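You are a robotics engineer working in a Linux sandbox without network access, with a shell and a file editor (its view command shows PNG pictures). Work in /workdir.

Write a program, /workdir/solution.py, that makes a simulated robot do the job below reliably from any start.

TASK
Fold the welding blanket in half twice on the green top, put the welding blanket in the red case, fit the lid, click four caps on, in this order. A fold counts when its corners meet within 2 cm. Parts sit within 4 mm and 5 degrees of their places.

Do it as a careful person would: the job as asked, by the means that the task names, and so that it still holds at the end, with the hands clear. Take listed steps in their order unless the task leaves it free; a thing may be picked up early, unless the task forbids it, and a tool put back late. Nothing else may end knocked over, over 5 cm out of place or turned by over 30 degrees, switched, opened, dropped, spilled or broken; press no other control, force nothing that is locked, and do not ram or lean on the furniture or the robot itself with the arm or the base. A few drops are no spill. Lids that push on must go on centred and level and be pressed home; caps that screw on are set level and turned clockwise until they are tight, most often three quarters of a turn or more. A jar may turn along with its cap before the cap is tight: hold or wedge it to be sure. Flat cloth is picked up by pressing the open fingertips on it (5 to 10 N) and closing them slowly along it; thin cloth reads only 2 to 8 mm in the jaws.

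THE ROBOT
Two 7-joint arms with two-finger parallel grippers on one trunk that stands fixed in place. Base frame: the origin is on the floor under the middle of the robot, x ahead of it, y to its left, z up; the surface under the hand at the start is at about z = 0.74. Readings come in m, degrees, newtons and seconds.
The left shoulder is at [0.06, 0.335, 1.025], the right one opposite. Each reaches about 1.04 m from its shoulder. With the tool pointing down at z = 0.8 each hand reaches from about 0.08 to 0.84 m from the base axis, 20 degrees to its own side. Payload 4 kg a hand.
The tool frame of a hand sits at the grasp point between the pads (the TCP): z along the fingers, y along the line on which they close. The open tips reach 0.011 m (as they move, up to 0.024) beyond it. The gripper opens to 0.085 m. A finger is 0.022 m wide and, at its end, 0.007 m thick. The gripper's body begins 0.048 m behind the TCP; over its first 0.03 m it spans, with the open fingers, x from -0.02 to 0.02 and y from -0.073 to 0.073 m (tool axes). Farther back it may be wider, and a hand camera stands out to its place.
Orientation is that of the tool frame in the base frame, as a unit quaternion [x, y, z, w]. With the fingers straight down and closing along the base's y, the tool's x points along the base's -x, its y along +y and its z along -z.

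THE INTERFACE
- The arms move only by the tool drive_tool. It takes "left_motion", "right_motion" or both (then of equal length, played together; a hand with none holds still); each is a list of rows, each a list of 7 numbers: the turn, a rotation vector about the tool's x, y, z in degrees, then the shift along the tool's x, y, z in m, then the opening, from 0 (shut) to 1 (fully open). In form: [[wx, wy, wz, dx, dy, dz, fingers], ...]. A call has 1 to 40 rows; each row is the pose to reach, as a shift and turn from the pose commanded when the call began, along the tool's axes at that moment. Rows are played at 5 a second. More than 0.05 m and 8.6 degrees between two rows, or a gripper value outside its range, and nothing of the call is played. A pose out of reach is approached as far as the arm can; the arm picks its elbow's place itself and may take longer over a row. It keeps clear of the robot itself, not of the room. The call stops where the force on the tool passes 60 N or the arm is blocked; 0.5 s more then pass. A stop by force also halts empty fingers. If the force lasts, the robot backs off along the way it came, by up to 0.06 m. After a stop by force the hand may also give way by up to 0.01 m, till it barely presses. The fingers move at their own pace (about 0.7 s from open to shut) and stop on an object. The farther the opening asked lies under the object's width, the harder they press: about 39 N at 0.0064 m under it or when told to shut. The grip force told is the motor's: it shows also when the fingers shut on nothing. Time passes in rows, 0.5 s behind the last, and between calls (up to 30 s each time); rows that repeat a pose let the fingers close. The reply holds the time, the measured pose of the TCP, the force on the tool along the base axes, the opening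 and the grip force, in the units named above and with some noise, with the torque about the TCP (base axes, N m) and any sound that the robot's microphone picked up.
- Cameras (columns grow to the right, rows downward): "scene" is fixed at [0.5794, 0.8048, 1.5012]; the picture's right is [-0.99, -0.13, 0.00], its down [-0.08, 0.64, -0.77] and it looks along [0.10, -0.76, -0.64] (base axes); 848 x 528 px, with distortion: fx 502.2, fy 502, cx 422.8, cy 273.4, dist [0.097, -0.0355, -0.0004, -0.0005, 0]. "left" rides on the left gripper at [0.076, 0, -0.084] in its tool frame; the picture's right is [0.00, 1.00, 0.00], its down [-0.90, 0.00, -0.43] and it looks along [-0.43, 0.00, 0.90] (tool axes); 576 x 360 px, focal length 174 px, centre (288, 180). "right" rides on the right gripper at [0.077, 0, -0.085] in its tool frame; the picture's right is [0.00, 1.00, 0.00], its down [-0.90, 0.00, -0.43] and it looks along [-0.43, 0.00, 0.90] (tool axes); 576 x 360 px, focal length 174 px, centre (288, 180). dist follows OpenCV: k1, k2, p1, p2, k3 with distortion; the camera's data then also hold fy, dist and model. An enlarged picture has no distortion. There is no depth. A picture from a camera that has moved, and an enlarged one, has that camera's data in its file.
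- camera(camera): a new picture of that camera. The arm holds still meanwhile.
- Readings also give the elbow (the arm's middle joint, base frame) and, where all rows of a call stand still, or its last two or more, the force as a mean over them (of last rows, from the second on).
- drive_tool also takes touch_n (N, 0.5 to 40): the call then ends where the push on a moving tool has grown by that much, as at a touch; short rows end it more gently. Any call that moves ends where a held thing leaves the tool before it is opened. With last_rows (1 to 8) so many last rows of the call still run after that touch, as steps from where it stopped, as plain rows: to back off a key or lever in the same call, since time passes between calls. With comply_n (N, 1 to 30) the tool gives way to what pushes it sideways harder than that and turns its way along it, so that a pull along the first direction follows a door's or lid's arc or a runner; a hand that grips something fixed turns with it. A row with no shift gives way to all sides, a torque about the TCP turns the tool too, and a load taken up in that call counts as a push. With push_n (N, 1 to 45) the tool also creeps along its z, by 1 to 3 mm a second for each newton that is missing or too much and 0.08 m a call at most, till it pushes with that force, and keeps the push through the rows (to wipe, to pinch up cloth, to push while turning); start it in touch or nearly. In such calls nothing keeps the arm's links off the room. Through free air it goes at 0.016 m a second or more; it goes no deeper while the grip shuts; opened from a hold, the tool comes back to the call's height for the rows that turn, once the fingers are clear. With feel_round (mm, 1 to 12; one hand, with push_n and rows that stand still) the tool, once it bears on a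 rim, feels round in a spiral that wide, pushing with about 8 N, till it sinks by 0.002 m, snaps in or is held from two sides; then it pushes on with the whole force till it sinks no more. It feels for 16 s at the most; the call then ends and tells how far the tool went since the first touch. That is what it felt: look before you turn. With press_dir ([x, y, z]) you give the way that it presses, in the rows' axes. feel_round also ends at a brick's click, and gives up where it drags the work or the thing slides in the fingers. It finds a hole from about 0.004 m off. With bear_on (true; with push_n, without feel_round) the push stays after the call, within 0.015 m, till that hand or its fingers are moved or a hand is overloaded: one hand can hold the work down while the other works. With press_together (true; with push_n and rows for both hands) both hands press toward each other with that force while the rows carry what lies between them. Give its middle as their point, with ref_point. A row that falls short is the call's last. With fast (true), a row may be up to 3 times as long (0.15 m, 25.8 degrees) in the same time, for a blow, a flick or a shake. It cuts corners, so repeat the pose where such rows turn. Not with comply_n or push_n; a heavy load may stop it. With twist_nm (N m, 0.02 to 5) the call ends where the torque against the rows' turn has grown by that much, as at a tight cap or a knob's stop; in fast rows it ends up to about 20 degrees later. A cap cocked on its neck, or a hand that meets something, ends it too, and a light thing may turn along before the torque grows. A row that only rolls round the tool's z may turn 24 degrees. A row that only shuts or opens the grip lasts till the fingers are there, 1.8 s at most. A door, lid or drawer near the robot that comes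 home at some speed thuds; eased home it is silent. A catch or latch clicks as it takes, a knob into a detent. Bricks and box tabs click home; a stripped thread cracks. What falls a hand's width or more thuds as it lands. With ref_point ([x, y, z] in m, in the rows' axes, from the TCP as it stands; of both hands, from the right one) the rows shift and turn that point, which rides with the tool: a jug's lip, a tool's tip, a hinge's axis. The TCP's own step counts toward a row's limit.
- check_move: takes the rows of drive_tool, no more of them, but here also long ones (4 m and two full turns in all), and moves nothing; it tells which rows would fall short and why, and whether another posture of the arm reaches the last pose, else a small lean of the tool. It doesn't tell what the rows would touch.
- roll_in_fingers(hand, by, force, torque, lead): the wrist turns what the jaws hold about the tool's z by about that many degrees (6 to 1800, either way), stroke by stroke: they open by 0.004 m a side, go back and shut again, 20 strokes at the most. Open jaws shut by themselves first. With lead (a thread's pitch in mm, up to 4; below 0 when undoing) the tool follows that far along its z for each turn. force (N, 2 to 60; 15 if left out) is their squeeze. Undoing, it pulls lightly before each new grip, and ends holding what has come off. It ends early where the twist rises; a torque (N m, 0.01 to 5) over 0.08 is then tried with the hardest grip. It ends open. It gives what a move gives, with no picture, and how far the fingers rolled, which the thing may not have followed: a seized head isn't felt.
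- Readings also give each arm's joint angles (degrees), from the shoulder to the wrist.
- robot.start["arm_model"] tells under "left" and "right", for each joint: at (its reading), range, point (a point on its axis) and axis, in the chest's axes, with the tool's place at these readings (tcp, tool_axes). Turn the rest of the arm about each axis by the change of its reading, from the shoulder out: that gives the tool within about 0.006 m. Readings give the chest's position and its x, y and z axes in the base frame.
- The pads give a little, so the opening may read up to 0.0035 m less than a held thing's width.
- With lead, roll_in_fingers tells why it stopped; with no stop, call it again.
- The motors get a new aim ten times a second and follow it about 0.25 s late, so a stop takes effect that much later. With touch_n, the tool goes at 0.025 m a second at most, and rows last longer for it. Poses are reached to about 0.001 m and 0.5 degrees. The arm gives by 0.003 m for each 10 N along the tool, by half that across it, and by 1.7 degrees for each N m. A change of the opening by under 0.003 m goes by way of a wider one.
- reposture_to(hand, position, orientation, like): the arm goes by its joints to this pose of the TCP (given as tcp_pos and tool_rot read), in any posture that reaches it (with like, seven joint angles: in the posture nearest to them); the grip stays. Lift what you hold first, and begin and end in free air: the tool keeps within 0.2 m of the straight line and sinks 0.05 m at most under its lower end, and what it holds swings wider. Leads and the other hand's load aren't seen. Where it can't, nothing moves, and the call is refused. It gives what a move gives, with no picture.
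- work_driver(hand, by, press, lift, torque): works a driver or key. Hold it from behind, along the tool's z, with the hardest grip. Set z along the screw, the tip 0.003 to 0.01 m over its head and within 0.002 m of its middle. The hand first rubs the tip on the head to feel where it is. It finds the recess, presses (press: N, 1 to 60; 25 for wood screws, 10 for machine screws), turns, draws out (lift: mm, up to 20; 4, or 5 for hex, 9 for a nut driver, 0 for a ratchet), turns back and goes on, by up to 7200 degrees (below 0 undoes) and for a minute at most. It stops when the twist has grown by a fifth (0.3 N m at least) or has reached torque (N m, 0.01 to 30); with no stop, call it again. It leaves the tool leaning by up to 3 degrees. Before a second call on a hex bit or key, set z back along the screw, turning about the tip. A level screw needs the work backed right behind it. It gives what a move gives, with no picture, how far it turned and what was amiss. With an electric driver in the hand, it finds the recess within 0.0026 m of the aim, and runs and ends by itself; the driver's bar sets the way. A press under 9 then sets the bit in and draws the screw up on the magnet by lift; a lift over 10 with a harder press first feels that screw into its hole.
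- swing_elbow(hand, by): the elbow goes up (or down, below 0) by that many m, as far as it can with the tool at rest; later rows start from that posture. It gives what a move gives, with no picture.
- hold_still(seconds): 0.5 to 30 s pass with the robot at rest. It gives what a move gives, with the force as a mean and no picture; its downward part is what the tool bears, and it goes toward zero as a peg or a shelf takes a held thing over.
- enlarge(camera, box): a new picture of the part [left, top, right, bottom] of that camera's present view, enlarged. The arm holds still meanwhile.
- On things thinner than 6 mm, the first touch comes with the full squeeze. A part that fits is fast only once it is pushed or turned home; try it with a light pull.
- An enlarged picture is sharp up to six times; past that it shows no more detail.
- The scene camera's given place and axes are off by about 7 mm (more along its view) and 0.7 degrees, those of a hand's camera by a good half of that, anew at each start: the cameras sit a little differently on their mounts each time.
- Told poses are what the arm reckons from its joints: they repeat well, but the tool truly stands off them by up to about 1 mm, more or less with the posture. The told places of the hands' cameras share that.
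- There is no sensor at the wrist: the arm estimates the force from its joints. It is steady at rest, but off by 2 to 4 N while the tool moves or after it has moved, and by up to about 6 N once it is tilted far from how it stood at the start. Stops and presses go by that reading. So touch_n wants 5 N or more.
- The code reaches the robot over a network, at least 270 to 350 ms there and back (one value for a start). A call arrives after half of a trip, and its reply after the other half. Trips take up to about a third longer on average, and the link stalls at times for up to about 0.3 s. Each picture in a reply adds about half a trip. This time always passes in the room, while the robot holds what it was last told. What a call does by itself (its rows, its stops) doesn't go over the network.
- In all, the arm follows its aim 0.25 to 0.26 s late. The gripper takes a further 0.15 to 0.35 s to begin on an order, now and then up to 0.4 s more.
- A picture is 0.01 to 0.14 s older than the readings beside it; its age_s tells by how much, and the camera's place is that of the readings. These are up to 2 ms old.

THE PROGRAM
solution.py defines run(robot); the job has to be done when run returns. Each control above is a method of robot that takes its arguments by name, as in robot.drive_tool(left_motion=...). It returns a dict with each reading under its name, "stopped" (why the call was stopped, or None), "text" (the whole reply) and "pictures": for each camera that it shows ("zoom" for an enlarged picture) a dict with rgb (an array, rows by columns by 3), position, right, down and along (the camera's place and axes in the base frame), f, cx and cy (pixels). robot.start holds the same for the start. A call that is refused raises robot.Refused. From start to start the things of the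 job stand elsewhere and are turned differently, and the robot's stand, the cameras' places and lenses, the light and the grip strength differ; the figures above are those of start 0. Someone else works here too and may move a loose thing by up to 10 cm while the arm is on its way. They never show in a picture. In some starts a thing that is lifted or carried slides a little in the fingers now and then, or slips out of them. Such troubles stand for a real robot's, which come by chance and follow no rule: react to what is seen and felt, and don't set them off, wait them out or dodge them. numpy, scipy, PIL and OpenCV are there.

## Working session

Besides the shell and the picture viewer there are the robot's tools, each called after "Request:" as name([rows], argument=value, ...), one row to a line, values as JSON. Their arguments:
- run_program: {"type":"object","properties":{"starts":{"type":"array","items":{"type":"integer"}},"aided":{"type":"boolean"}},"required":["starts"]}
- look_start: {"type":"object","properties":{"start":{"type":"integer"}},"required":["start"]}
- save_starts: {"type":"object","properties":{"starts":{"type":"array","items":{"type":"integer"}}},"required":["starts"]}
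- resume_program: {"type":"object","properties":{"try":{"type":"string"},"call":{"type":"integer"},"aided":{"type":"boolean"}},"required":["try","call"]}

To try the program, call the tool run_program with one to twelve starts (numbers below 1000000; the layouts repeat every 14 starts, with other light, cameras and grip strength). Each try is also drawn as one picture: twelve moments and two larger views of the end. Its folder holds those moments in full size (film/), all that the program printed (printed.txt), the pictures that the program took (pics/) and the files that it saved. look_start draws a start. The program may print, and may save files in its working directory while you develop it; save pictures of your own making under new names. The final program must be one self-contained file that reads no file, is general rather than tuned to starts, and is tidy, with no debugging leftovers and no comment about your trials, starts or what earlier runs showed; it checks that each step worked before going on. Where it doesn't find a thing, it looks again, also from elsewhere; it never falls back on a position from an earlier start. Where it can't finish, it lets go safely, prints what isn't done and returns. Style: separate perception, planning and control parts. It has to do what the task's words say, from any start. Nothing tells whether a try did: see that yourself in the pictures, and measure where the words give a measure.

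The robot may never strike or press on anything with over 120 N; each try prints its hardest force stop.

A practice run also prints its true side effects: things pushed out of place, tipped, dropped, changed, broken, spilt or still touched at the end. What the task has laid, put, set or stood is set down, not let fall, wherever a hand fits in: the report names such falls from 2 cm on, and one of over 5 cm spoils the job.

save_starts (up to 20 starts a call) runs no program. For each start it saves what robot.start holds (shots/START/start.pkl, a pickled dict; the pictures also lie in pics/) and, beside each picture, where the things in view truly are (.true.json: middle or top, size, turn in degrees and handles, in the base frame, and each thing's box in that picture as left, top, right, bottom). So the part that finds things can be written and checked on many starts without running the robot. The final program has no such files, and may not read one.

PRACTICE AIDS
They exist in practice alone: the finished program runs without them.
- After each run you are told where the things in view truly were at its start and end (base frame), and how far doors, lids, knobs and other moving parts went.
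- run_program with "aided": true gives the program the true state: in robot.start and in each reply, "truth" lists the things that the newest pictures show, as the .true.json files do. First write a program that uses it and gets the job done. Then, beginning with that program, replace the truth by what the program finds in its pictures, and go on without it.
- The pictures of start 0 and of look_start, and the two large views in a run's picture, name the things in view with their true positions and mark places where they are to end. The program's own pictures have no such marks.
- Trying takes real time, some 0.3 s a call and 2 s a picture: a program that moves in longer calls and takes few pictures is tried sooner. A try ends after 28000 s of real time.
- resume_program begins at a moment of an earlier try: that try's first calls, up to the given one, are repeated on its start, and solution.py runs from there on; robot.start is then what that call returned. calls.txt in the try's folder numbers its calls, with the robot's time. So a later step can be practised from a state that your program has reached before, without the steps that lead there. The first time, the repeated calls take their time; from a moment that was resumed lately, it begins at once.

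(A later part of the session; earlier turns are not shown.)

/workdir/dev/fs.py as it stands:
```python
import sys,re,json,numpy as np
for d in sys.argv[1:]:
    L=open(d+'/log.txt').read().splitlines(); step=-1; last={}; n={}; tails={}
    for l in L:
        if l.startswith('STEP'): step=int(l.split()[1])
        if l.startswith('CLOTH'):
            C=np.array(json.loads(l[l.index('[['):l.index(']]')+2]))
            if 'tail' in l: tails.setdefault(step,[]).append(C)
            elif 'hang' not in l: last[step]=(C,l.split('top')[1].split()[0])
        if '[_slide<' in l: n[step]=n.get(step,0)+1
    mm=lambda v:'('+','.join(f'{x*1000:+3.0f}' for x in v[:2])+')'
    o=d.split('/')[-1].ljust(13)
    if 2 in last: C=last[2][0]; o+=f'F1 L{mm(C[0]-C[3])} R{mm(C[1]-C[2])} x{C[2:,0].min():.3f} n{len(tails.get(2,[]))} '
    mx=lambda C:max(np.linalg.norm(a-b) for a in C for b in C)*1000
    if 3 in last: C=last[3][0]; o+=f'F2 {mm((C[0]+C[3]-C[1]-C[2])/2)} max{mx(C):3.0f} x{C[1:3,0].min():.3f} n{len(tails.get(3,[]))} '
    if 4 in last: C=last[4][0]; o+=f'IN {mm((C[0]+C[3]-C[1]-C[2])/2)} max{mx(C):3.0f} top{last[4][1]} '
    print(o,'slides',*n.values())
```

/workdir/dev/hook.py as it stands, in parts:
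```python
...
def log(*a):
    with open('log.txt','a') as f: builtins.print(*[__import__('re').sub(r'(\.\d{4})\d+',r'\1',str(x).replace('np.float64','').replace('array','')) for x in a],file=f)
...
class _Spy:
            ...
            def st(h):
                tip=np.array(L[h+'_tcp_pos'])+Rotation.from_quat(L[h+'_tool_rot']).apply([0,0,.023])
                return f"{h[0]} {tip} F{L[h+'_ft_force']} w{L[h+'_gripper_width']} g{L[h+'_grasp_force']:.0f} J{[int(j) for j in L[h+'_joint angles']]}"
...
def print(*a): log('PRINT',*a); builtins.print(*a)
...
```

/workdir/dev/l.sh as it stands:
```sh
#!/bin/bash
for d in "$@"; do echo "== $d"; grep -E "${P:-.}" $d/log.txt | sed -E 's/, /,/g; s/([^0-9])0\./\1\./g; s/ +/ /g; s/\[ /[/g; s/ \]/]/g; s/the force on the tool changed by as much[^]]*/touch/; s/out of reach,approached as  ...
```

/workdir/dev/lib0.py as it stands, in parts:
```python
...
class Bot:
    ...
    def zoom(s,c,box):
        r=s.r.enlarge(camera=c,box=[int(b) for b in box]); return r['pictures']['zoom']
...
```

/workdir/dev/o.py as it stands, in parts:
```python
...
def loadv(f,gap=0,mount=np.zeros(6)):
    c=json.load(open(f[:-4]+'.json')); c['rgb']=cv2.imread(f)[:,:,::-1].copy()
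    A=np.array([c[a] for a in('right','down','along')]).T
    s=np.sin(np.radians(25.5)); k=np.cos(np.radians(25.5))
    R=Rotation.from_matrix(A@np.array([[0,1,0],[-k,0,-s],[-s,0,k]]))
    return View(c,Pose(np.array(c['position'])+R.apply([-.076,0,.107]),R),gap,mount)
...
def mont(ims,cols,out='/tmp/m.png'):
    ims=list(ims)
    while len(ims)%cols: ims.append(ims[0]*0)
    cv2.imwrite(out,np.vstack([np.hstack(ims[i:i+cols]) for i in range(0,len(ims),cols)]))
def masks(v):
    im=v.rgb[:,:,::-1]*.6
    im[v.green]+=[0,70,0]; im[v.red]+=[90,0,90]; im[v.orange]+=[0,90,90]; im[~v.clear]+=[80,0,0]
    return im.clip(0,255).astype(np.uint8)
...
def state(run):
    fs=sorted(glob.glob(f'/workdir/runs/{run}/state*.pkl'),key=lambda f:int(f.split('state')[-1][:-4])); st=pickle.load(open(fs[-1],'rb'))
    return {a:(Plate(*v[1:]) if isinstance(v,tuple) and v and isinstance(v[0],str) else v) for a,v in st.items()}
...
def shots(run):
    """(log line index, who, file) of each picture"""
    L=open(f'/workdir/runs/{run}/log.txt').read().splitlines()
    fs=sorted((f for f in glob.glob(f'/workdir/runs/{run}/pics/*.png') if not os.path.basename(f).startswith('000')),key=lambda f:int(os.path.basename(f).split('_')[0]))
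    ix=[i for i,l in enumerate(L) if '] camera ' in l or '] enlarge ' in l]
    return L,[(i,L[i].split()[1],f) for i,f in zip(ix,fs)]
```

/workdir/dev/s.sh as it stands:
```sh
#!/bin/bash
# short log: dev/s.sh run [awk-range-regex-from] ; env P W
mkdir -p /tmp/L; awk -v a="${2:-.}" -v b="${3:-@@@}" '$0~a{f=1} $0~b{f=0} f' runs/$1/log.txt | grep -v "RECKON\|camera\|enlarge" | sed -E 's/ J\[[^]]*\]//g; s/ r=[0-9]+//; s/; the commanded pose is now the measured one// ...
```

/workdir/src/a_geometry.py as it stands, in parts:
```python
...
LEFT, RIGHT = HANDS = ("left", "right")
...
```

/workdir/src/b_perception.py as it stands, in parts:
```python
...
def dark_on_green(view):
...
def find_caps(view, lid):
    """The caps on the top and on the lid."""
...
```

Request:
run_program(starts=[1,8,15,20,16,17,21,22,26,27], aided=true)

```text
start 1: the program ran to its end; ended at 973 s after 436 calls; force stops 0; side effects: none; picture: runs/048_start1/film.png
truly, at the start (base frame, m): welding blanket middle [0.775, 0.091, 0.741], its own corners [[0.578, 0.303, 0.741], [0.569, -0.099, 0.741], [0.966, -0.114, 0.741], [0.975, 0.287, 0.741]], 100% lying open; green top top [0.87, 0.1, 0.74], turned -90.0 degrees; blanket case top [0.715, -0.285, 0.744], turned -90.0 degrees; case lid middle [0.76, 0.515, 0.758], turned 0.0 degrees; black cap middle [0.538, 0.43, 0.748], turned -79.0 degrees; black cap middle [0.583, 0.421, 0.748], turned 61.0 degrees; black cap middle [0.583, 0.555, 0.748], turned -127.0 degrees; black cap middle [0.547, 0.373, 0.748], turned 109.0 degrees
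truly, at the end (base frame, m): green top top [0.87, 0.1, 0.74], turned -90.0 degrees; blanket case top [0.717, -0.284, 0.744], turned -90.0 degrees; case lid middle [0.717, -0.286, 0.81], turned -90.0 degrees; black cap middle [0.577, -0.224, 0.804], turned -89.0 degrees; black cap middle [0.857, -0.345, 0.804], turned -13.0 degrees; black cap middle [0.577, -0.344, 0.804], turned 149.0 degrees; black cap middle [0.857, -0.225, 0.804], turned 53.0 degrees
Trying to click the caps on: the load slipped from the fingers.
Trying to click the caps on: a cap has not clicked.
Trying to click the caps on: the arm was stopped: stopped in row 10 (right hand): the arm was blocked; the commanded pose is now the measured one.
Trying to click the caps on: a cap has not clicked.
Trying to click the caps on: the arm was stopped: stopped in row 10 (right hand): the arm was blocked; the commanded pose is now the measured one.
Trying to click the caps on: the arm was stopped: stopped in row 10 (right hand): the arm was blocked; the commanded pose is now the measured one.
Trying to click the caps on: the arm was stopped: stopped in row 10 (right hand): the arm was blocked; the commanded pose is now the measured one.
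Not done: click the caps on.

start 8: the program ran to its end; ended at 901 s after 410 calls; force stops 0; side effects: none; picture: runs/048_start8/film.png
truly, at the start (base frame, m): welding blanket middle [0.738, -0.114, 0.741], its own corners [[0.53, 0.087, 0.741], [0.542, -0.314, 0.741], [0.939, -0.309, 0.741], [0.927, 0.093, 0.741]], 100% lying open; green top top [0.87, -0.1, 0.74], turned -90.0 degrees; blanket case top [0.715, -0.485, 0.744], turned -90.0 degrees; case lid middle [0.765, 0.308, 0.758], turned -170.0 degrees; black cap middle [0.56, 0.137, 0.748], turned -68.0 degrees; black cap middle [0.554, 0.212, 0.748], turned 72.0 degrees; black cap middle [0.578, 0.337, 0.748], turned -155.0 degrees; black cap middle [0.541, 0.418, 0.748], turned -119.0 degrees; red case middle [0.715, -0.485, 0.773], turned -90.0 degrees
truly, at the end (base frame, m): green top top [0.87, -0.1, 0.74], turned -90.0 degrees; blanket case top [0.717, -0.486, 0.744], turned -90.0 degrees; case lid middle [0.718, -0.485, 0.81], turned -90.0 degrees; black cap middle [0.856, -0.425, 0.804], turned -118.0 degrees; black cap middle [0.857, -0.545, 0.804], turned 3.0 degrees; black cap middle [0.576, -0.426, 0.804], turned 142.0 degrees; black cap middle [0.577, -0.546, 0.804], turned -36.0 degrees; red case middle [0.717, -0.486, 0.773], turned -90.0 degrees
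Trying to click the caps on: the load slipped from the fingers.
Trying to click the caps on: the arm was stopped: stopped in row 10 (right hand): the arm was blocked; the commanded pose is now the measured one.
Trying to click the caps on: the arm was stopped: stopped in row 10 (right hand): the arm was blocked; the commanded pose is now the measured one.
Trying to click the caps on: the arm was stopped: stopped in row 10 (right hand): the arm was blocked; the commanded pose is now the measured one.
Trying to click the caps on: the arm was stopped: stopped in row 10 (right hand): the arm was blocked; the commanded pose is now the measured one.
Trying to click the caps on: the arm was stopped: stopped in row 10 (right hand): the arm was blocked; the commanded pose is now the measured one.
Trying to click the caps on: the arm was stopped: stopped in row 10 (right hand): the arm was blocked; the commanded pose is now the measured one.
Not done: click the caps on.

start 15: the program ran to its end; ended at 735 s after 319 calls; force stops 0; side effects: none; picture: runs/048_start15/film.png
truly, at the start (base frame, m): welding blanket middle [0.775, 0.091, 0.741], its own corners [[0.578, 0.303, 0.741], [0.569, -0.099, 0.741], [0.966, -0.114, 0.741], [0.975, 0.287, 0.741]], 100% lying open; green top top [0.87, 0.1, 0.74], turned -90.0 degrees; blanket case top [0.715, -0.285, 0.744], turned -90.0 degrees; case lid middle [0.76, 0.515, 0.758], turned 0.0 degrees; black cap middle [0.538, 0.43, 0.748], turned -79.0 degrees; black cap middle [0.583, 0.421, 0.748], turned 61.0 degrees; black cap middle [0.583, 0.555, 0.748], turned -127.0 degrees; black cap middle [0.547, 0.373, 0.748], turned 109.0 degrees
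truly, at the end (base frame, m): green top top [0.87, 0.1, 0.74], turned -90.0 degrees; blanket case top [0.715, -0.285, 0.744], turned -90.0 degrees; case lid middle [0.715, -0.285, 0.81], turned -90.0 degrees; black cap middle [0.575, -0.225, 0.804], turned -145.0 degrees; black cap middle [0.855, -0.345, 0.804], turned -13.0 degrees; black cap middle [0.575, -0.345, 0.804], turned 140.0 degrees; black cap middle [0.855, -0.225, 0.804], turned 77.0 degrees
Trying to click the caps on: the load slipped from the fingers.
The job is done.

start 20: the program ran to its end; ended at 837 s after 359 calls; force stops 0; side effects: none; picture: runs/048_start20/film.png
truly, at the start (base frame, m): welding blanket middle [0.774, -0.01, 0.741], its own corners [[0.575, 0.201, 0.741], [0.569, -0.201, 0.741], [0.966, -0.214, 0.741], [0.973, 0.187, 0.741]], 100% lying open; green top top [0.87, 0.0, 0.74], turned -90.0 degrees; blanket case top [0.715, -0.385, 0.744], turned -90.0 degrees; case lid middle [0.767, 0.382, 0.758], turned 8.0 degrees; black cap middle [0.561, 0.417, 0.748], turned 135.0 degrees; black cap middle [0.552, 0.225, 0.748], turned -50.0 degrees; black cap middle [0.58, 0.365, 0.748], turned 39.0 degrees; black cap middle [0.543, 0.318, 0.748], turned -54.0 degrees
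truly, at the end (base frame, m): green top top [0.87, 0.0, 0.74], turned -90.0 degrees; blanket case top [0.715, -0.385, 0.744], turned -90.0 degrees; case lid middle [0.716, -0.386, 0.81], turned -90.0 degrees; black cap middle [0.575, -0.325, 0.804], turned 68.0 degrees; black cap middle [0.575, -0.445, 0.804], turned -111.0 degrees; black cap middle [0.855, -0.445, 0.804], turned -25.0 degrees; black cap middle [0.855, -0.325, 0.804], turned -14.0 degrees; red case middle [0.715, -0.385, 0.773], turned -90.0 degrees
Trying to click the caps on: the load slipped from the fingers.
The job is done.

start 16: the program ran to its end; ended at 705 s after 272 calls; force stops 0; side effects: none; picture: runs/048_start16/film.png
truly, at the start (base frame, m): welding blanket middle [0.723, -0.067, 0.741], its own corners [[0.513, 0.132, 0.741], [0.529, -0.269, 0.741], [0.926, -0.259, 0.741], [0.91, 0.141, 0.741]], 100% lying open; green top top [0.87, -0.05, 0.74], turned -90.0 degrees; blanket case top [0.715, -0.435, 0.744], turned -90.0 degrees; case lid middle [0.76, 0.354, 0.758], turned -6.0 degrees; black cap middle [0.563, 0.335, 0.748], turned 173.0 degrees; black cap middle [0.553, 0.262, 0.748], turned 1.0 degrees; black cap middle [0.534, 0.177, 0.748], turned -104.0 degrees; black cap middle [0.559, 0.464, 0.748], turned -56.0 degrees; red case middle [0.715, -0.435, 0.773], turned -90.0 degrees
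truly, at the end (base frame, m): welding blanket middle [0.585, -0.089, 0.744], its own corners [[0.512, -0.202, 0.742], [0.511, -0.161, 0.742], [0.508, -0.191, 0.741], [0.504, -0.197, 0.742]], 26% lying open; green top top [0.87, -0.05, 0.74], turned -90.0 degrees; blanket case top [0.726, -0.451, 0.744], turned -88.0 degrees; case lid middle [0.76, 0.354, 0.758], turned -6.0 degrees; black cap middle [0.563, 0.335, 0.748], turned 173.0 degrees; black cap middle [0.553, 0.262, 0.748], turned 1.0 degrees; black cap middle [0.534, 0.177, 0.748], turned -104.0 degrees; black cap middle [0.559, 0.464, 0.748], turned -56.0 degrees; red case middle [0.726, -0.451, 0.773], turned -88.0 degrees
Trying to put it in the case: a pose was out of reach.
Trying to put it in the case: the blanket could not be brought to the edge.
Trying to put it in the case: the blanket could not be brought to the edge.
Trying to put it in the case: the blanket could not be brought to the edge.
Not done: put it in the case, fit the lid, click the caps on.

start 17: the program ran to its end; ended at 658 s after 272 calls; force stops 0; side effects: none; picture: runs/048_start17/film.png
truly, at the start (base frame, m): welding blanket middle [0.76, 0.0, 0.741], its own corners [[0.55, 0.2, 0.741], [0.563, -0.201, 0.741], [0.961, -0.194, 0.741], [0.948, 0.207, 0.741]], 100% lying open; green top top [0.87, 0.0, 0.74], turned -90.0 degrees; blanket case top [0.715, -0.385, 0.744], turned -90.0 degrees; case lid middle [0.761, 0.382, 0.758], turned -86.0 degrees; black cap middle [0.566, 0.231, 0.748], turned 158.0 degrees; black cap middle [0.544, 0.284, 0.748], turned 124.0 degrees; black cap middle [0.531, 0.501, 0.748], turned 142.0 degrees; black cap middle [0.568, 0.396, 0.748], turned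 -152.0 degrees; red case middle [0.715, -0.385, 0.773], turned -90.0 degrees
truly, at the end (base frame, m): green top top [0.87, 0.0, 0.74], turned -90.0 degrees; blanket case top [0.715, -0.385, 0.744], turned -90.0 degrees; case lid middle [0.714, -0.386, 0.81], turned -90.0 degrees; black cap middle [0.855, -0.445, 0.804], turned 98.0 degrees; black cap middle [0.855, -0.325, 0.804], turned 76.0 degrees; black cap middle [0.575, -0.325, 0.804], turned 67.0 degrees; black cap middle [0.575, -0.445, 0.804], turned 130.0 degrees; red case middle [0.715, -0.385, 0.773], turned -90.0 degrees
The job is done.

start 21: the program ran to its end; ended at 691 s after 272 calls; force stops 0; side effects: none; picture: runs/048_start21/film.png
truly, at the start (base frame, m): welding blanket middle [0.776, 0.008, 0.741], its own corners [[0.571, 0.213, 0.741], [0.576, -0.189, 0.741], [0.974, -0.19, 0.741], [0.969, 0.211, 0.744]], 100% lying open; green top top [0.87, 0.0, 0.74], turned -90.0 degrees; blanket case top [0.715, -0.385, 0.744], turned -90.0 degrees; case lid middle [0.778, 0.442, 0.758], turned 169.0 degrees; black cap middle [0.568, 0.316, 0.748], turned -48.0 degrees; black cap middle [0.572, 0.364, 0.748], turned 37.0 degrees; black cap middle [0.613, 0.228, 0.748], turned -64.0 degrees; black cap middle [0.558, 0.452, 0.748], turned -134.0 degrees; red case middle [0.715, -0.385, 0.773], turned -90.0 degrees
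truly, at the end (base frame, m): green top top [0.87, 0.0, 0.74], turned -90.0 degrees; blanket case top [0.715, -0.386, 0.744], turned -90.0 degrees; case lid middle [0.716, -0.385, 0.81], turned -90.0 degrees; black cap middle [0.855, -0.326, 0.804], turned -103.0 degrees; black cap middle [0.575, -0.446, 0.804], turned -35.0 degrees; black cap middle [0.855, -0.445, 0.804], turned -115.0 degrees; black cap middle [0.574, -0.326, 0.804], turned 156.0 degrees; red case middle [0.715, -0.386, 0.773], turned -90.0 degrees
The job is done.

start 22: the program ran to its end; ended at 944 s after 401 calls; force stops 0; side effects: none; picture: runs/048_start22/film.png
truly, at the start (base frame, m): welding blanket middle [0.738, -0.114, 0.741], its own corners [[0.53, 0.087, 0.741], [0.542, -0.314, 0.741], [0.939, -0.309, 0.741], [0.927, 0.093, 0.741]], 100% lying open; green top top [0.87, -0.1, 0.74], turned -90.0 degrees; blanket case top [0.715, -0.485, 0.744], turned -90.0 degrees; case lid middle [0.765, 0.308, 0.758], turned -170.0 degrees; black cap middle [0.56, 0.137, 0.748], turned -68.0 degrees; black cap middle [0.554, 0.212, 0.748], turned 72.0 degrees; black cap middle [0.578, 0.337, 0.748], turned -155.0 degrees; black cap middle [0.541, 0.418, 0.748], turned -119.0 degrees; red case middle [0.715, -0.485, 0.773], turned -90.0 degrees
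truly, at the end (base frame, m): green top top [0.87, -0.1, 0.74], turned -90.0 degrees; blanket case top [0.715, -0.485, 0.744], turned -90.0 degrees; case lid middle [0.716, -0.486, 0.81], turned -90.0 degrees; black cap middle [0.855, -0.545, 0.804], turned -124.0 degrees; black cap middle [0.855, -0.425, 0.804], turned 60.0 degrees; black cap middle [0.575, -0.545, 0.804], turned -5.0 degrees; black cap middle [0.575, -0.425, 0.804], turned 154.0 degrees; red case middle [0.715, -0.485, 0.773], turned -90.0 degrees
Trying to click the caps on: the load slipped from the fingers.
Trying to click the caps on: the load slipped from the fingers.
Trying to click the caps on: the load slipped from the fingers.
Trying to click the caps on: the load slipped from the fingers.
The job is done.

start 26: the program ran to its end; ended at 1029 s after 490 calls; force stops 0; side effects: none; picture: runs/048_start26/film.png
truly, at the start (base frame, m): welding blanket middle [0.767, -0.128, 0.741], its own corners [[0.558, 0.073, 0.741], [0.571, -0.329, 0.741], [0.969, -0.322, 0.741], [0.956, 0.079, 0.741]], 100% lying open; green top top [0.87, -0.1, 0.74], turned -90.0 degrees; blanket case top [0.715, -0.485, 0.744], turned -90.0 degrees; case lid middle [0.774, 0.3, 0.758], turned -90.0 degrees; black cap middle [0.547, 0.131, 0.748], turned -64.0 degrees; black cap middle [0.671, 0.117, 0.748], turned 170.0 degrees; black cap middle [0.567, 0.279, 0.748], turned -137.0 degrees; black cap middle [0.585, 0.427, 0.748], turned 105.0 degrees; red case middle [0.715, -0.485, 0.773], turned -90.0 degrees
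truly, at the end (base frame, m): green top top [0.87, -0.1, 0.74], turned -90.0 degrees; blanket case top [0.715, -0.485, 0.744], turned -90.0 degrees; case lid middle [0.716, -0.485, 0.81], turned -90.0 degrees; black cap middle [0.722, -0.313, 0.751], turned 38.0 degrees; black cap middle [0.855, -0.545, 0.804], turned 120.0 degrees; black cap middle [0.855, -0.425, 0.804], turned 160.0 degrees; black cap middle [0.575, -0.545, 0.804], turned 15.0 degrees; red case middle [0.715, -0.485, 0.773], turned -90.0 degrees
Trying to click the caps on: the load slipped from the fingers.
Trying to click the caps on: no loose cap was found within reach.
Trying to click the caps on: no loose cap was found within reach.
Trying to click the caps on: no loose cap was found within reach.
Trying to click the caps on: no loose cap was found within reach.
Trying to click the caps on: no loose cap was found within reach.
Trying to click the caps on: no loose cap was found within reach.
Not done: click the caps on.

start 27: the program ran to its end; ended at 650 s after 274 calls; force stops 0; side effects: none; picture: runs/048_start27/film.png
truly, at the start (base frame, m): welding blanket middle [0.742, -0.121, 0.741], its own corners [[0.523, 0.068, 0.741], [0.557, -0.332, 0.741], [0.954, -0.304, 0.741], [0.919, 0.095, 0.741]], 100% lying open; green top top [0.87, -0.1, 0.74], turned -90.0 degrees; blanket case top [0.715, -0.485, 0.744], turned -90.0 degrees; case lid middle [0.72, 0.346, 0.758], turned 8.0 degrees; black cap middle [0.623, 0.122, 0.748], turned -41.0 degrees; black cap middle [0.535, 0.306, 0.748], turned 129.0 degrees; black cap middle [0.528, 0.441, 0.748], turned -36.0 degrees; black cap middle [0.702, 0.142, 0.748], turned -118.0 degrees
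truly, at the end (base frame, m): green top top [0.87, -0.1, 0.74], turned -90.0 degrees; blanket case top [0.715, -0.485, 0.744], turned -90.0 degrees; case lid middle [0.717, -0.485, 0.81], turned -90.0 degrees; black cap middle [0.855, -0.425, 0.804], turned -84.0 degrees; black cap middle [0.575, -0.545, 0.804], turned 54.0 degrees; black cap middle [0.575, -0.425, 0.804], turned -114.0 degrees; black cap middle [0.855, -0.545, 0.804], turned -171.0 degrees; red case middle [0.715, -0.485, 0.773], turned -90.0 degrees
The job is done.
```

```bash
cd /workdir; python3 dev/fs.py runs/048_*; for r in 1 8; do P="snap|^top|above home|blocked" W=200 dev/s.sh 048_start$r "STEP 6" | head -20; done; W=250 dev/s.sh 048_start16 "STEP 4" | head -42
```

```text
048_start1   F1 L( +0, -8) R( +1, +0) x0.535 n3 F2 ( +2, -7) max 14 x0.531 n3 IN ( +4, -7) max 15 top0.772  slides 1 1 1
048_start15  F1 L( -3, -6) R( +2, +2) x0.531 n3 F2 ( +1, -8) max 17 x0.541 n3 IN ( +3, -7) max 15 top0.772  slides 1 1 1
048_start16  F1 L( -1, -5) R( +2, +0) x0.532 n3 F2 ( +2,-10) max 17 x0.527 n3 IN ( -2,-24) max 41 top0.778  slides 1 1 16
048_start17  F1 L( -2, -5) R( +2, +1) x0.532 n3 F2 ( +1, -4) max 12 x0.528 n3 IN ( +5, -5) max 14 top0.775  slides 1 1 1
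048_start20  F1 L( +0, -5) R( +3, +1) x0.526 n3 F2 ( +1, -6) max 12 x0.540 n2 IN ( +5, -5) max  9 top0.773  slides 1 2 1
048_start21  F1 L( +1, -4) R( +5, +1) x0.533 n3 F2 ( +0, -7) max 11 x0.534 n2 IN ( +3, -5) max 10 top0.772  slides 1 1 1
048_start22  F1 L( -3, -5) R( +4, +1) x0.530 n3 F2 ( +3, -8) max 17 x0.537 n3 IN ( +6,-10) max 20 top0.771  slides 1 1 1
048_start26  F1 L( -2, -6) R( +4, +1) x0.530 n3 F2 ( -0, -9) max 18 x0.534 n3 IN ( +1, -8) max 16 top0.773  slides 1 1 1
048_start27  F1 L( -2, -7) R( +3, +0) x0.534 n3 F2 ( +1, +2) max  9 x0.522 n2 IN ( +3, +4) max 10 top0.773  slides 1 1 1
048_start8   F1 L( +2, -6) R( +2, +1) x0.522 n3 F2 ( +0,-10) max 16 x0.536 n3 IN ( +2,-11) max 17 top0.774  slides 1 1 1
205 [touch<_set_on<fit] t=488.4 r [.8567 -.2247 .8033] F[-2.1,-.9,-.8] w.022 g14 !! ['heard: snap',"stopped in row 10 (right hand): touch]
above home [-.0004 .0004 .0007]
235 [press<_set_on<fit] t=559.8 r [.8569 -.3448 .8021] F[-3.7,-.5,2.9] w.0217 g36 !! ['went: [-.0017,.0002,-.004]','heard: snap','sank']
above home [-. .0003 -.0001]
302 [press<_set_on<fit] t=703.8 r [.5764 -.2245 .8023] F[-1.7,-1.3,-1.8] w.0217 g36 !! ['went: [-.0017,.0001,-.0088]','heard: snap','sank']
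above home [-.0006 .0003 .0001]
329 [press<_set_on<fit] t=769.3 r [.5774 -.3449 .8024] F[1.0,-2.6,-.6] w.022 g36 !! ['went: [-.0009,.0008,-.0013]','heard: snap','sank']
above home [.0003 .0002 .0002]
top [. -.0004 .0015]
top [.0004 -.0001 .0012]
top [.0009 -.0002 .0011]
top [-.0008 -.0007 .0016]
top [-.0003 -.0003 .0013]
360 [press<_press_home<fit] t=828.0 r [.8653 -.2249 .8172] F[-1.9,-1.6,.5] w.0 g29 !! ['stops so far: 1','stopped in row 10 (right hand): the arm was blocked']
PRINT Trying to click the caps on: the arm was stopped: stopped in row 10 (right hand): the arm was blocked.
top [-.0012 .0003 .0016]
top [-.001 .0003 .0013]
top [-.0005 .0002 .0011]
top [-.0012 .001 .0015]
top [-.0008 .0014 .0012]
194 [press<_set_on<fit] t=462.4 r [.8568 -.4242 .8018] F[.3,.2,1.2] w.0216 g36 !! ['went: [-.0016,-.0008,-.0088]','heard: snap','sank']
above home [.0006 -.0008 -.0011]
207 [touch<_set_on<fit] t=493.5 r [.8566 -.5445 .8038] F[-.5,-.8,-.8] w.0216 g9 !! ['heard: snap',"stopped in row 10 (right hand): touch]
above home [.0004 -.0009 .0009]
224 [press<_set_on<fit] t=540.3 r [.5715 -.4237 .8041] F[-1.2,-1.6,1.4] w.0221 g37 !! ['went: [-.0016,-.001,-.0018]','heard: snap','sank']
above home [-.0005 -.0008 .0012]
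307 [press<_set_on<fit] t=703.1 r [.5751 -.5447 .8026] F[-1.2,.6,3.0] w.0216 g36 !! ['went: [-.0021,.0011,-.0035]','heard: snap','sank']
above home [-.0008 -.0004 -.0003]
top [.0004 -.0007 .0013]
top [.0009 -.0006 .0011]
319 [press<_press_home<fit] t=727.9 r [.8649 -.5475 .8175] F[-2.4,.4,4.3] w.0 g28 !! ['stops so far: 1','stopped in row 10 (right hand): the arm was blocked']
PRINT Trying to click the caps on: the arm was stopped: stopped in row 10 (right hand): the arm was blocked.
top [-.0005 -. .0014]
top [.0001 -.0001 .0012]
336 [press<_press_home<fit] t=760.6 r [.8648 -.5472 .8175] F[-4.5,1.6,4.6] w.0 g28 !! ['stops so far: 2','stopped in row 10 (right hand): the arm was blocked']
PRINT Trying to click the caps on: the arm was stopped: stopped in row 10 (right hand): the arm was blocked.
top [-.0015 -.0006 .0013]
top [-.0011 -.0005 .0011]
354 [press<_press_home<fit] t=793.5 r [.864 -.5475 .8173] F[-2.8,.5,4.2] w.0 g28 !! ['stops so far: 3','stopped in row 10 (right hand): the arm was blocked']
PRINT Trying to click the caps on: the arm was stopped: stopped in row 10 (right hand): the arm was blocked.
STEP 4 put it in the case after call 111
112 [travel<rest] t=266.1 l [.4497 .5506 .9796] F[-.7,-.9,.0] w.0 g27
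113 [travel<look] t=269.8 r [.655 -.4269 .9525] F[2.2,-1.6,.1] w.0 g25
area .0 0
115 [travel<_measure] t=274.5 l [.5923 .128 .9491] F[-2.2,-.7,-.3] w.0 g27 | r [.5896 -.2791 .9489] F[.7,-1.5,1.2] w.0 g24
Sheet([.1971 .202] near [.5206 .0221] [.5276 -.1804] far [.7178 .0189] [.7245 -.1823])
CLOTH measure [[.531,-.18,.745],[.527,-.164,.741],[.527,-.172,.742],[.527,-.176,.744]] top .777 open .26 [5,8,16,4,9,12]
118 [travel<rest] t=279.4 l [.4505 .5504 .9796] F[-1.1,-1.8,-.6] w.0 g27
119 [travel<_slide] t=282.9 r [.6029 -.0812 .765] F[.7,-.8,1.0] w.0 g24
120 [touch<_slide<_present] t=286.7 r [.6031 -.0809 .7445] F[-.5,-.8,2.2] w.0 g24 !! ["stopped in row 14 (right hand): touch]
121 [_slide<_present<stow] t=290.4 r [.5646 -.0765 .7812] F[1.3,-.5,.0] w.0 g25
122 [travel<_measure] t=294.7 l [.5919 .1287 .9483] F[-.8,-.4,.0] w.0 g27 | r [.5893 -.2793 .9481] F[-.7,-1.3,-.1] w.0 g24
Sheet([.1908 .2024] near [.4911 .0304] [.4907 -.174] far [.6792 .0196] [.6838 -.1808])
CLOTH measure [[.492,-.174,.739],[.491,-.158,.729],[.49,-.165,.73],[.488,-.169,.736]] top .777 open .26 [7,7,18,7,12,13]
125 [_reposture<reposture<_grip] t=302.4 l [.5521 .0762 .9108] F[-3.3,-.7,.8] w.0 g27
126 [_reposture<reposture<_grip] t=308.8 r [.5522 -.2183 .9114] F[1.2,-4.0,.8] w.0 g25
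corner [.4879 .0316]
corner [.4871 -.174]
129 [_grip<_lay_in_case<stow] t=312.3 l [.4968 .0573 .7363] F[-4.8,-.4,1.3] w.0595 g0 | r [.4987 -.2025 .7371] F[-.6,-4.6,.7] w.0595 g0
130 [_grip<_lay_in_case<stow] t=314.3 l [.5068 -.0026 .7375] F[-4.2,2.2,.2] w.0595 g0 | r [.5085 -.1419 .7366] F[1.5,-4.6,1.1] w.0595 g0
131 [_grip<_lay_in_case<stow] t=316.4 l [.5013 .002 .7415] F[-3.2,-5.5,6.5] w.012 g33 | r [.5025 -.1452 .7437] F[4.1,1.3,9.9] w.0045 g33
132 [shift<_leave_blanket<_safely] t=318.1 l [.5014 -.0014 .741] F[-4.8,.8,6.4] w.012 g32
133 [_leave_blanket<_safely<__exit__] t=319.6 l [.4998 -.0008 .751] F[-4.7,-.4,-.4] w.028 g0
134 [_leave_blanket<_safely<__exit__] t=324.7 l [.4687 .0475 .84] F[-3.7,-1.0,.2] w.028 g0 !! ['left hand OOR: row 15 (row 15: joint 4,7 at its end (1 is at the shoulder); short by .012 m and .0 degrees)']
PRINT Trying to put it in the case: a pose was out of reach.
135 [let_go] t=325.8 l [.4702 .0476 .8472] F[-4.5,-.4,-.2] w.028 g0 !! ['left hand OOR: row 1 (row 1: joint 4,7 at its end (1 is at the shoulder); short by .008 m and .0 degrees)']
136 [set_fingers<let_go] t=328.6 r [.5023 -.1463 .7451] F[1.4,-3.6,1.3] w.0425 g0
137 [let_go] t=330.9 r [.5018 -.1487 .7791] F[2.1,-4.6,1.1] w.0425 g0 !! ['right hand OOR: row 3 (row 3: joint 4,7 at its end (1 is at the shoulder); short by .015 m and .0 degrees)']
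STEP 4 put it in the case after call 137
138 [_reposture<reposture<travel] t=340.0 l [.5805 .5501 .98] F[.2,-3.1,-1.9] w.028 g0
139 [travel<rest] t=342.2 l [.45 .5497 .9796] F[1.3,-1.2,-.9] w.0 g26
140 [_reposture<reposture<travel] t=352.9 r [.5798 -.4268 .952] F[-.6,-3.7,.5] w.0425 g0
141 [travel<look] t=354.6 r [.6552 -.4266 .9521] F[-.7,-1.6,.6] w.0 g20
area .0173 4
143 [travel<_measure] t=359.1 l [.5919 .1325 .9489] F[-.9,.2,.2] w.0 g26 | r [.589 -.274 .9489] F[.4,-1.1,.6] w.0 g20
Sheet([.1521 .2004] near [.4857 -.1292] [.5446 -.3209] far [.5674 -.0508] [.7014 -.2104])
CLOTH measure [[.552,-.316,.742],[.528,-.281,.743],[.541,-.307,.741],[.542,-.315,.742]] top .778 open .24 [10,29,42,8,14,36]
146 [travel<rest] t=364.0 l [.4502 .5506 .9801] F[-1.0,-.4,-.6] w.0 g26
147 [travel<_slide] t=367.1 r [.5593 -.1906 .7651] F[-.8,.4,-.2] w.0 g20
148 [touch<_slide<_present] t=370.7 r [.5599 -.1904 .7446] F[-1.0,-.6,1.5] w.0 g21 !! ["stopped in row 13 (right hand): touch]
149 [_slide<_present<stow] t=376.2 r [.5837 -.0915 .7801] F[.0,-.5,-1.1] w.0 g20
150 [travel<_measure] t=381.1 l [.5954 .0365 .9504] F[-1.0,-.8,-1.0] w.0 g26 | r [.5898 -.3691 .9485] F[.3,-.8,-.2] w.0 g20
```

```bash
cd /workdir && for r in 1 8 15 20 22 26; do echo == $r; grep -A60 "left the tool" runs/048_start$r/log.txt | grep -E "left the tool|found caps" | sed -E 's/ F\[[^]]*\]//; s/J\[[^]]*\]//; s/.stopped in row.*//; s/ +/ /g' | cut -c1-200; grep -c "^zoom.*[SD][IO][DW]" runs/048_start$r/log.txt; done
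```

```text
== 1
257 [follow<_carry<_set_on] t=607.7 r=728 r [ 0.654 -0.1061 0.8079] w0.0182 g0 !! [
found caps [C([0.5841 0.5546] z0.740 up), C([ 0.6665 -0.0448] z0.740 SIDE-174)]
2
== 8
255 [follow<_carry<_set_on] t=599.2 r=752 r [ 0.6515 -0.2378 0.7757] w0.0187 g0 !! [
found caps [C([ 0.6979 -0.1568] z0.740 up)]
3
== 15
230 [follow<_carry<_set_on] t=537.4 r=652 r [ 0.6983 -0.0764 0.7756] w0.0185 g0 !! [
found caps [C([0.5837 0.556 ] z0.740 up), C([0.5387 0.4316] z0.740 up), C([0.6598 0.0124] z0.740 up)]
0
== 20
198 [follow<_carry<_set_on] t=470.0 r=604 r [0.6251 0.2654 0.7766] w0.0184 g0 !! [
found caps [C([0.5593 0.4161] z0.740 up), C([0.5782 0.3645] z0.740 up), C([0.5946 0.3118] z0.740 up), C([0.6086 0.5475] z0.740 up)]
3
== 22
205 [follow<_carry<_set_on] t=499.6 r=630 r [0.651 0.0557 0.7751] w0.0189 g0 !! [
found caps [C([0.5401 0.4171] z0.740 up), C([0.577 0.3368] z0.740 up), C([0.6394 0.137 ] z0.740 SIDE7)]
266 [follow<_carry<_set_on] t=650.2 r=770 r [0.6509 0.0479 0.7753] w0.0189 g0 !! [
found caps [C([0.54 0.417] z0.740 up), C([0.6125 0.0769] z0.740 SIDE-117)]
296 [follow<_carry<_set_on] t=717.9 r=825 r [ 0.6515 -0.094 0.7761] w0.0184 g0 !! [
found caps [C([0.54 0.4175] z0.740 up), C([0.676 0.0245] z0.740 SIDE89)]
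371 [follow<_carry<_set_on] t=889.5 r=1006 r [ 0.6512 -0.2762 0.7762] w0.0184 g0 !! [
found caps [C([ 0.6593 -0.1934] z0.740 up)]
5
== 26
200 [follow<_carry<_set_on] t=469.9 r=591 r [ 0.7316 -0.2978 0.8125] w0.0189 g0 !! [
found caps [C([0.5858 0.4268] z0.740 up), C([0.5672 0.2792] z0.740 up), C([0.5709 0.2031] z0.740 up), C([ 0.7217 -0.3141] z0.740 SIDE-52)]
0
```

```bash
cd /workdir && python3 - <<'E'
import glob,re,pickle
exec(open('dev/o.py').read())
for d in sorted(glob.glob('runs/04[38]_*')):
    L=open(d+'/log.txt').read().splitlines(); o=[]
    G=[l for l in L if re.match(r'\d+ \[_grip<',l)][2::3]
    for l in G[:3]:
        m=re.findall(r'[lr] \[([^\]]*)\] F\[([^\]]*)\] w(\S+) g(\d+)',l)
        o.append(' '.join('x%.1f z%.1f f%2.0f w%4.1f'%(1000*float(a.split()[0])-500,1000*float(a.split()[2])-740,float(f.split()[2]),1000*float(w)) for a,f,w,g in m))
    print(d[5:].ljust(12),'%.4f'%state(d[5:])['edge'],'g',m[0][3],' | '.join(o))
E
python3 - <<'E'
exec(open('/workdir/dev/o.py').read())
L,S=shots('048_start16'); S=[s for s in S if '_grip' in s[1]][4:6]
L,S2=shots('048_start17'); S+=[s for s in S2 if '_grip' in s[1]][4:6]
mont([cv2.imread(s[2]) for s in S],2)
E
```

```text
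043_start1   0.5113 g 38 x0.8 z2.3 f 7 w 1.9 x0.2 z1.2 f 3 w 1.9 | x0.3 z1.5 f 6 w 2.7 x1.1 z3.0 f 5 w 2.7 | x1.1 z3.9 f10 w 4.9 x1.3 z3.8 f 7 w 4.6
043_start12  0.5116 g 24 x1.9 z2.2 f 8 w 2.4 x0.9 z1.3 f 6 w 2.0 | x1.2 z1.8 f 7 w 3.2 x0.7 z2.2 f 8 w 3.2 | x1.2 z3.1 f 9 w 5.2 x1.5 z2.7 f10 w 4.8
043_start13  0.5115 g 31 x1.7 z2.9 f 8 w 2.1 x1.3 z1.3 f 1 w 2.1 | x-1.0 z-1.2 f 3 w 2.9 x1.2 z2.9 f 3 w 2.9 | x1.3 z3.7 f 9 w 4.7 x1.1 z3.2 f 4 w 4.7
043_start14  0.5107 g 39 x0.1 z2.1 f 5 w 2.0 x-0.2 z1.1 f 5 w 2.0 | x-0.6 z1.8 f 5 w 2.6 x0.0 z3.4 f 9 w 2.6 | x0.3 z3.8 f 6 w 4.3 x0.3 z3.8 f 9 w 4.3
043_start15  0.5114 g 26 x0.8 z2.5 f 8 w 2.0 x0.4 z0.7 f 4 w 2.0 | x-1.2 z-0.2 f 3 w 2.9 x1.2 z3.2 f 6 w 2.9 | x0.3 z3.2 f 8 w 5.2 x1.6 z2.7 f 6 w 4.8
043_start18  0.5100 g 37 x-0.9 z2.2 f 5 w 2.1 x-0.8 z0.7 f 6 w 2.1 | x-1.3 z0.6 f 2 w 2.8 x-0.8 z2.8 f 9 w 2.8 | x-0.2 z3.8 f 4 w 4.6 x-0.2 z3.1 f 9 w 4.6
043_start19  0.5117 g 42 x2.0 z3.1 f 8 w 1.9 x1.7 z1.8 f 8 w 1.5 | x1.8 z2.4 f 6 w 2.7 x2.0 z3.5 f 8 w 2.3 | x1.1 z3.5 f 7 w 4.9 x2.0 z4.2 f11 w 4.6
043_start20  0.5084 g 38 x-1.7 z1.8 f 4 w 2.0 x-2.9 z1.2 f 2 w 1.5 | x-2.9 z1.4 f 3 w 2.7 x-2.4 z2.3 f 5 w 2.7 | x-2.0 z3.2 f 4 w 4.4 x-1.4 z3.5 f 6 w 4.4
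043_start23  0.5099 g 43 x-0.9 z1.7 f 9 w 2.1 x-0.9 z1.5 f 4 w 1.6 | x-1.8 z2.3 f11 w 2.3 x0.6 z3.3 f 7 w 2.3 | x-0.5 z4.5 f13 w 4.4 x0.4 z4.1 f 7 w 4.4
043_start24  0.5106 g 25 x0.8 z2.1 f12 w 1.9 x-0.1 z0.5 f 2 w 1.9 | x-0.5 z1.3 f10 w 2.9 x-0.6 z2.0 f 6 w 3.2 | x0.6 z3.1 f12 w 4.8 x0.0 z2.4 f 4 w 4.8
043_start25  0.5107 g 25 x0.5 z2.2 f 7 w 2.1 x0.0 z1.0 f 4 w 2.1 | x0.2 z1.2 f 5 w 3.3 x0.2 z1.9 f 5 w 3.3 | x-0.6 z2.5 f 7 w 5.1 x0.6 z2.6 f 6 w 4.8
043_start8   0.5100 g 38 x-2.8 z0.6 f 6 w 2.1 x-0.6 z1.2 f10 w 2.1 | x0.9 z4.0 f 9 w 2.9 x-0.3 z2.6 f10 w 3.1
048_start1   0.5114 g 38 x0.9 z2.3 f 8 w 1.9 x1.0 z1.4 f 3 w 1.5 | x0.1 z1.7 f 6 w 2.7 x1.5 z3.5 f 5 w 2.7 | x1.4 z4.1 f10 w 4.9 x1.0 z3.7 f 6 w 4.6
048_start15  0.5114 g 25 x1.2 z2.1 f 8 w 2.3 x0.8 z0.7 f 4 w 2.0 | x-1.7 z-2.0 f 2 w 2.9 x1.4 z2.8 f 6 w 2.9 | x0.8 z3.9 f10 w 5.2 x1.1 z3.6 f 6 w 4.8
048_start16  0.5121 g 33 x1.7 z3.2 f10 w 2.0 x1.2 z1.2 f 5 w 2.0 | x2.0 z2.6 f 8 w 2.7 x2.1 z3.3 f10 w 2.7 | x1.3 z1.5 f 6 w12.0 x2.5 z3.7 f10 w 4.5
048_start17  0.5115 g 17 x2.5 z3.4 f 7 w 1.9 x0.9 z1.7 f 7 w 1.9 | x0.3 z1.5 f 5 w 3.2 x0.6 z2.6 f10 w 3.2 | x0.7 z3.4 f 7 w 6.1 x1.3 z2.6 f 8 w 5.1
048_start20  0.5084 g 38 x-2.5 z0.7 f 3 w 2.0 x-2.9 z0.5 f 3 w 2.0 | x-1.9 z0.7 f 2 w 2.7 x-1.9 z2.3 f 6 w 2.7 | x-2.4 z2.9 f 7 w 4.8 x-2.1 z3.3 f 8 w 4.4
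048_start21  0.5111 g 38 x0.3 z2.3 f 9 w 1.9 x0.6 z2.1 f10 w 1.9 | x0.9 z2.3 f 8 w 2.2 x1.5 z2.7 f10 w 3.0 | x0.3 z3.9 f 9 w 4.8 x1.3 z3.6 f11 w 4.4
048_start22  0.5098 g 41 x-0.1 z2.9 f 3 w 2.1 x-1.2 z1.5 f10 w 2.1 | x-0.2 z2.3 f 2 w 2.8 x-0.4 z3.1 f11 w 2.8 | x0.1 z4.8 f 5 w 4.4 x-0.3 z3.2 f12 w 4.4
048_start26  0.5104 g 26 x0.2 z2.0 f 7 w 2.4 x-0.4 z1.2 f 4 w 2.1 | x0.5 z1.8 f 3 w 3.3 x-0.4 z2.7 f 8 w 2.7 | x0.3 z3.6 f 7 w 5.1 x-0.1 z2.6 f 6 w 5.1
048_start27  0.5118 g 41 x1.8 z2.8 f 9 w 1.9 x1.3 z1.4 f 3 w 1.6 | x1.2 z2.8 f 9 w 2.9 x1.8 z3.2 f 6 w 2.9 | x1.4 z4.4 f 9 w 4.8 x1.5 z3.4 f 5 w 4.3
048_start8   0.5100 g 38 x-1.9 z1.9 f 8 w 2.1 x-1.0 z0.8 f10 w 2.1 | x-0.4 z1.8 f 6 w 2.9 x-2.7 z-2.4 f 4 w 2.9 | x0.1 z4.8 f 9 w 4.7 x-0.5 z3.6 f12 w 4.4
```

View /tmp/m.png

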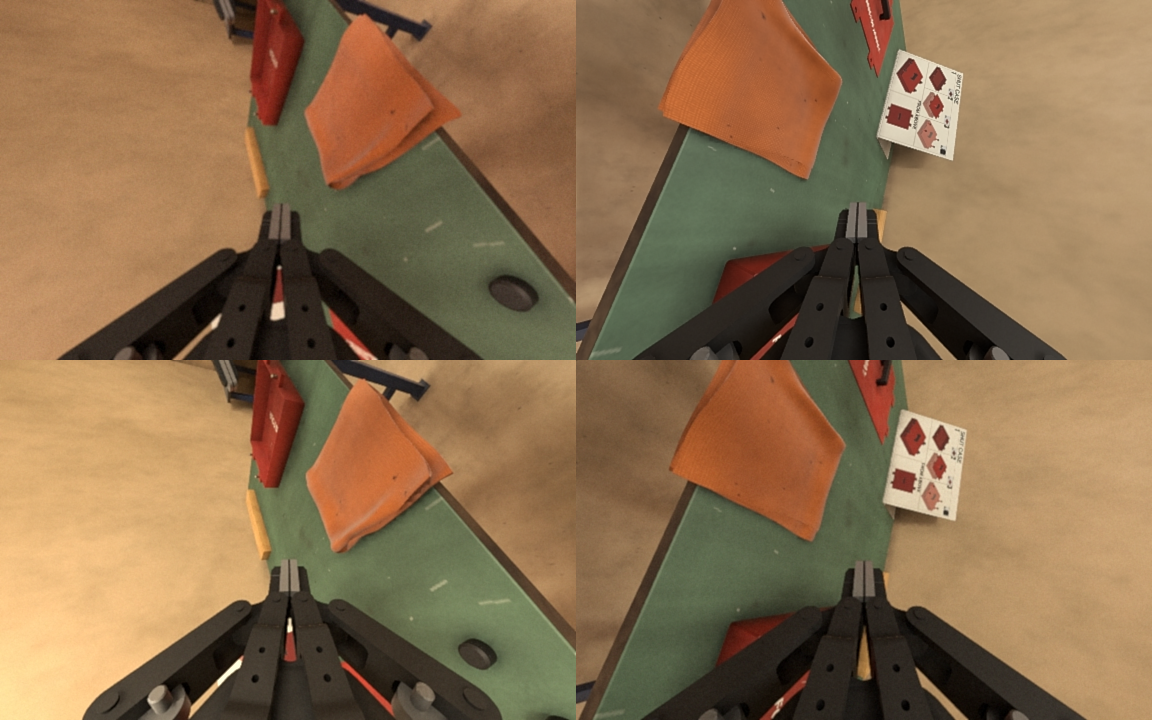

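```bash
cd /workdir && P="^cap|^zoom|found caps|PRINT" W=200 dev/s.sh 048_start26 "left the tool" | head -8;  python3 - <<'E'
exec(open('/workdir/dev/o.py').read())
run='048_start26'; st=state(run)
L,S=shots(run); k=next(i for i,l in enumerate(L) if 'left the tool' in l); S=[s for s in S if '_examine' in s[1] and s[0]>k][:2]
print(S); ims=[]
for s in S:
    v=loadv(s[2],.036,st['mounts'][RIGHT]); print(find_caps(v,st['lid']))
    d,sh=dark_on_green(v); m=masks(v); m[d]=255
    ims+=[cv2.resize(i,(640,400)) for i in (cv2.imread(s[2]),m)]
mont(ims,2)
E
```

```text
PRINT Trying to click the caps on: the load slipped from the fingers.
found caps [C([.5858 .4268] z.740 up),C([.5672 .2792] z.740 up),C([.5709 .2031] z.740 up),C([.7217 -.3141] z.740 SIDE-52)]
cap C([.7217 -.3141] z.740 SIDE-52) [C([.7217 -.3138] z.740 SIDE-54)] [T([.722,-.313,.751] t90),T([.571,.203,.748] t0),T([.567,.279,.748] t0),T([.585,.427,.748] t0)]
cap C([.5709 .2031] z.740 up) [C([.5713 .202] z.740 up)] [T([.722,-.313,.751] t90),T([.571,.203,.748] t0),T([.567,.279,.748] t0),T([.585,.427,.748] t0)]
zoom C([.571 .202] z.740 up)
cap C([.5674 .2783] z.740 up) [C([.5674 .2779] z.740 up)] [T([.722,-.313,.751] t90),T([.855,-.545,.804] t0),T([.567,.279,.748] t0),T([.585,.427,.748] t0)]
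zoom C([.5673 .278] z.740 up)
cap C([.5858 .4268] z.740 up) [C([.5853 .4262] z.740 up)] [T([.722,-.313,.751] t90),T([.855,-.545,.804] t0),T([.855,-.425,.804] t0),T([.585,.427,.748] t0)]
[(419, '[picture<view<_examine]', '/workdir/runs/048_start26/pics/253_zoom.png'), (425, '[picture<view<_examine]', '/workdir/runs/048_start26/pics/256_zoom.png')]
[]
[Cap(place=array([0.571, 0.202]), z=0.74, mouth=array([-0., -0., -1.]))]
```

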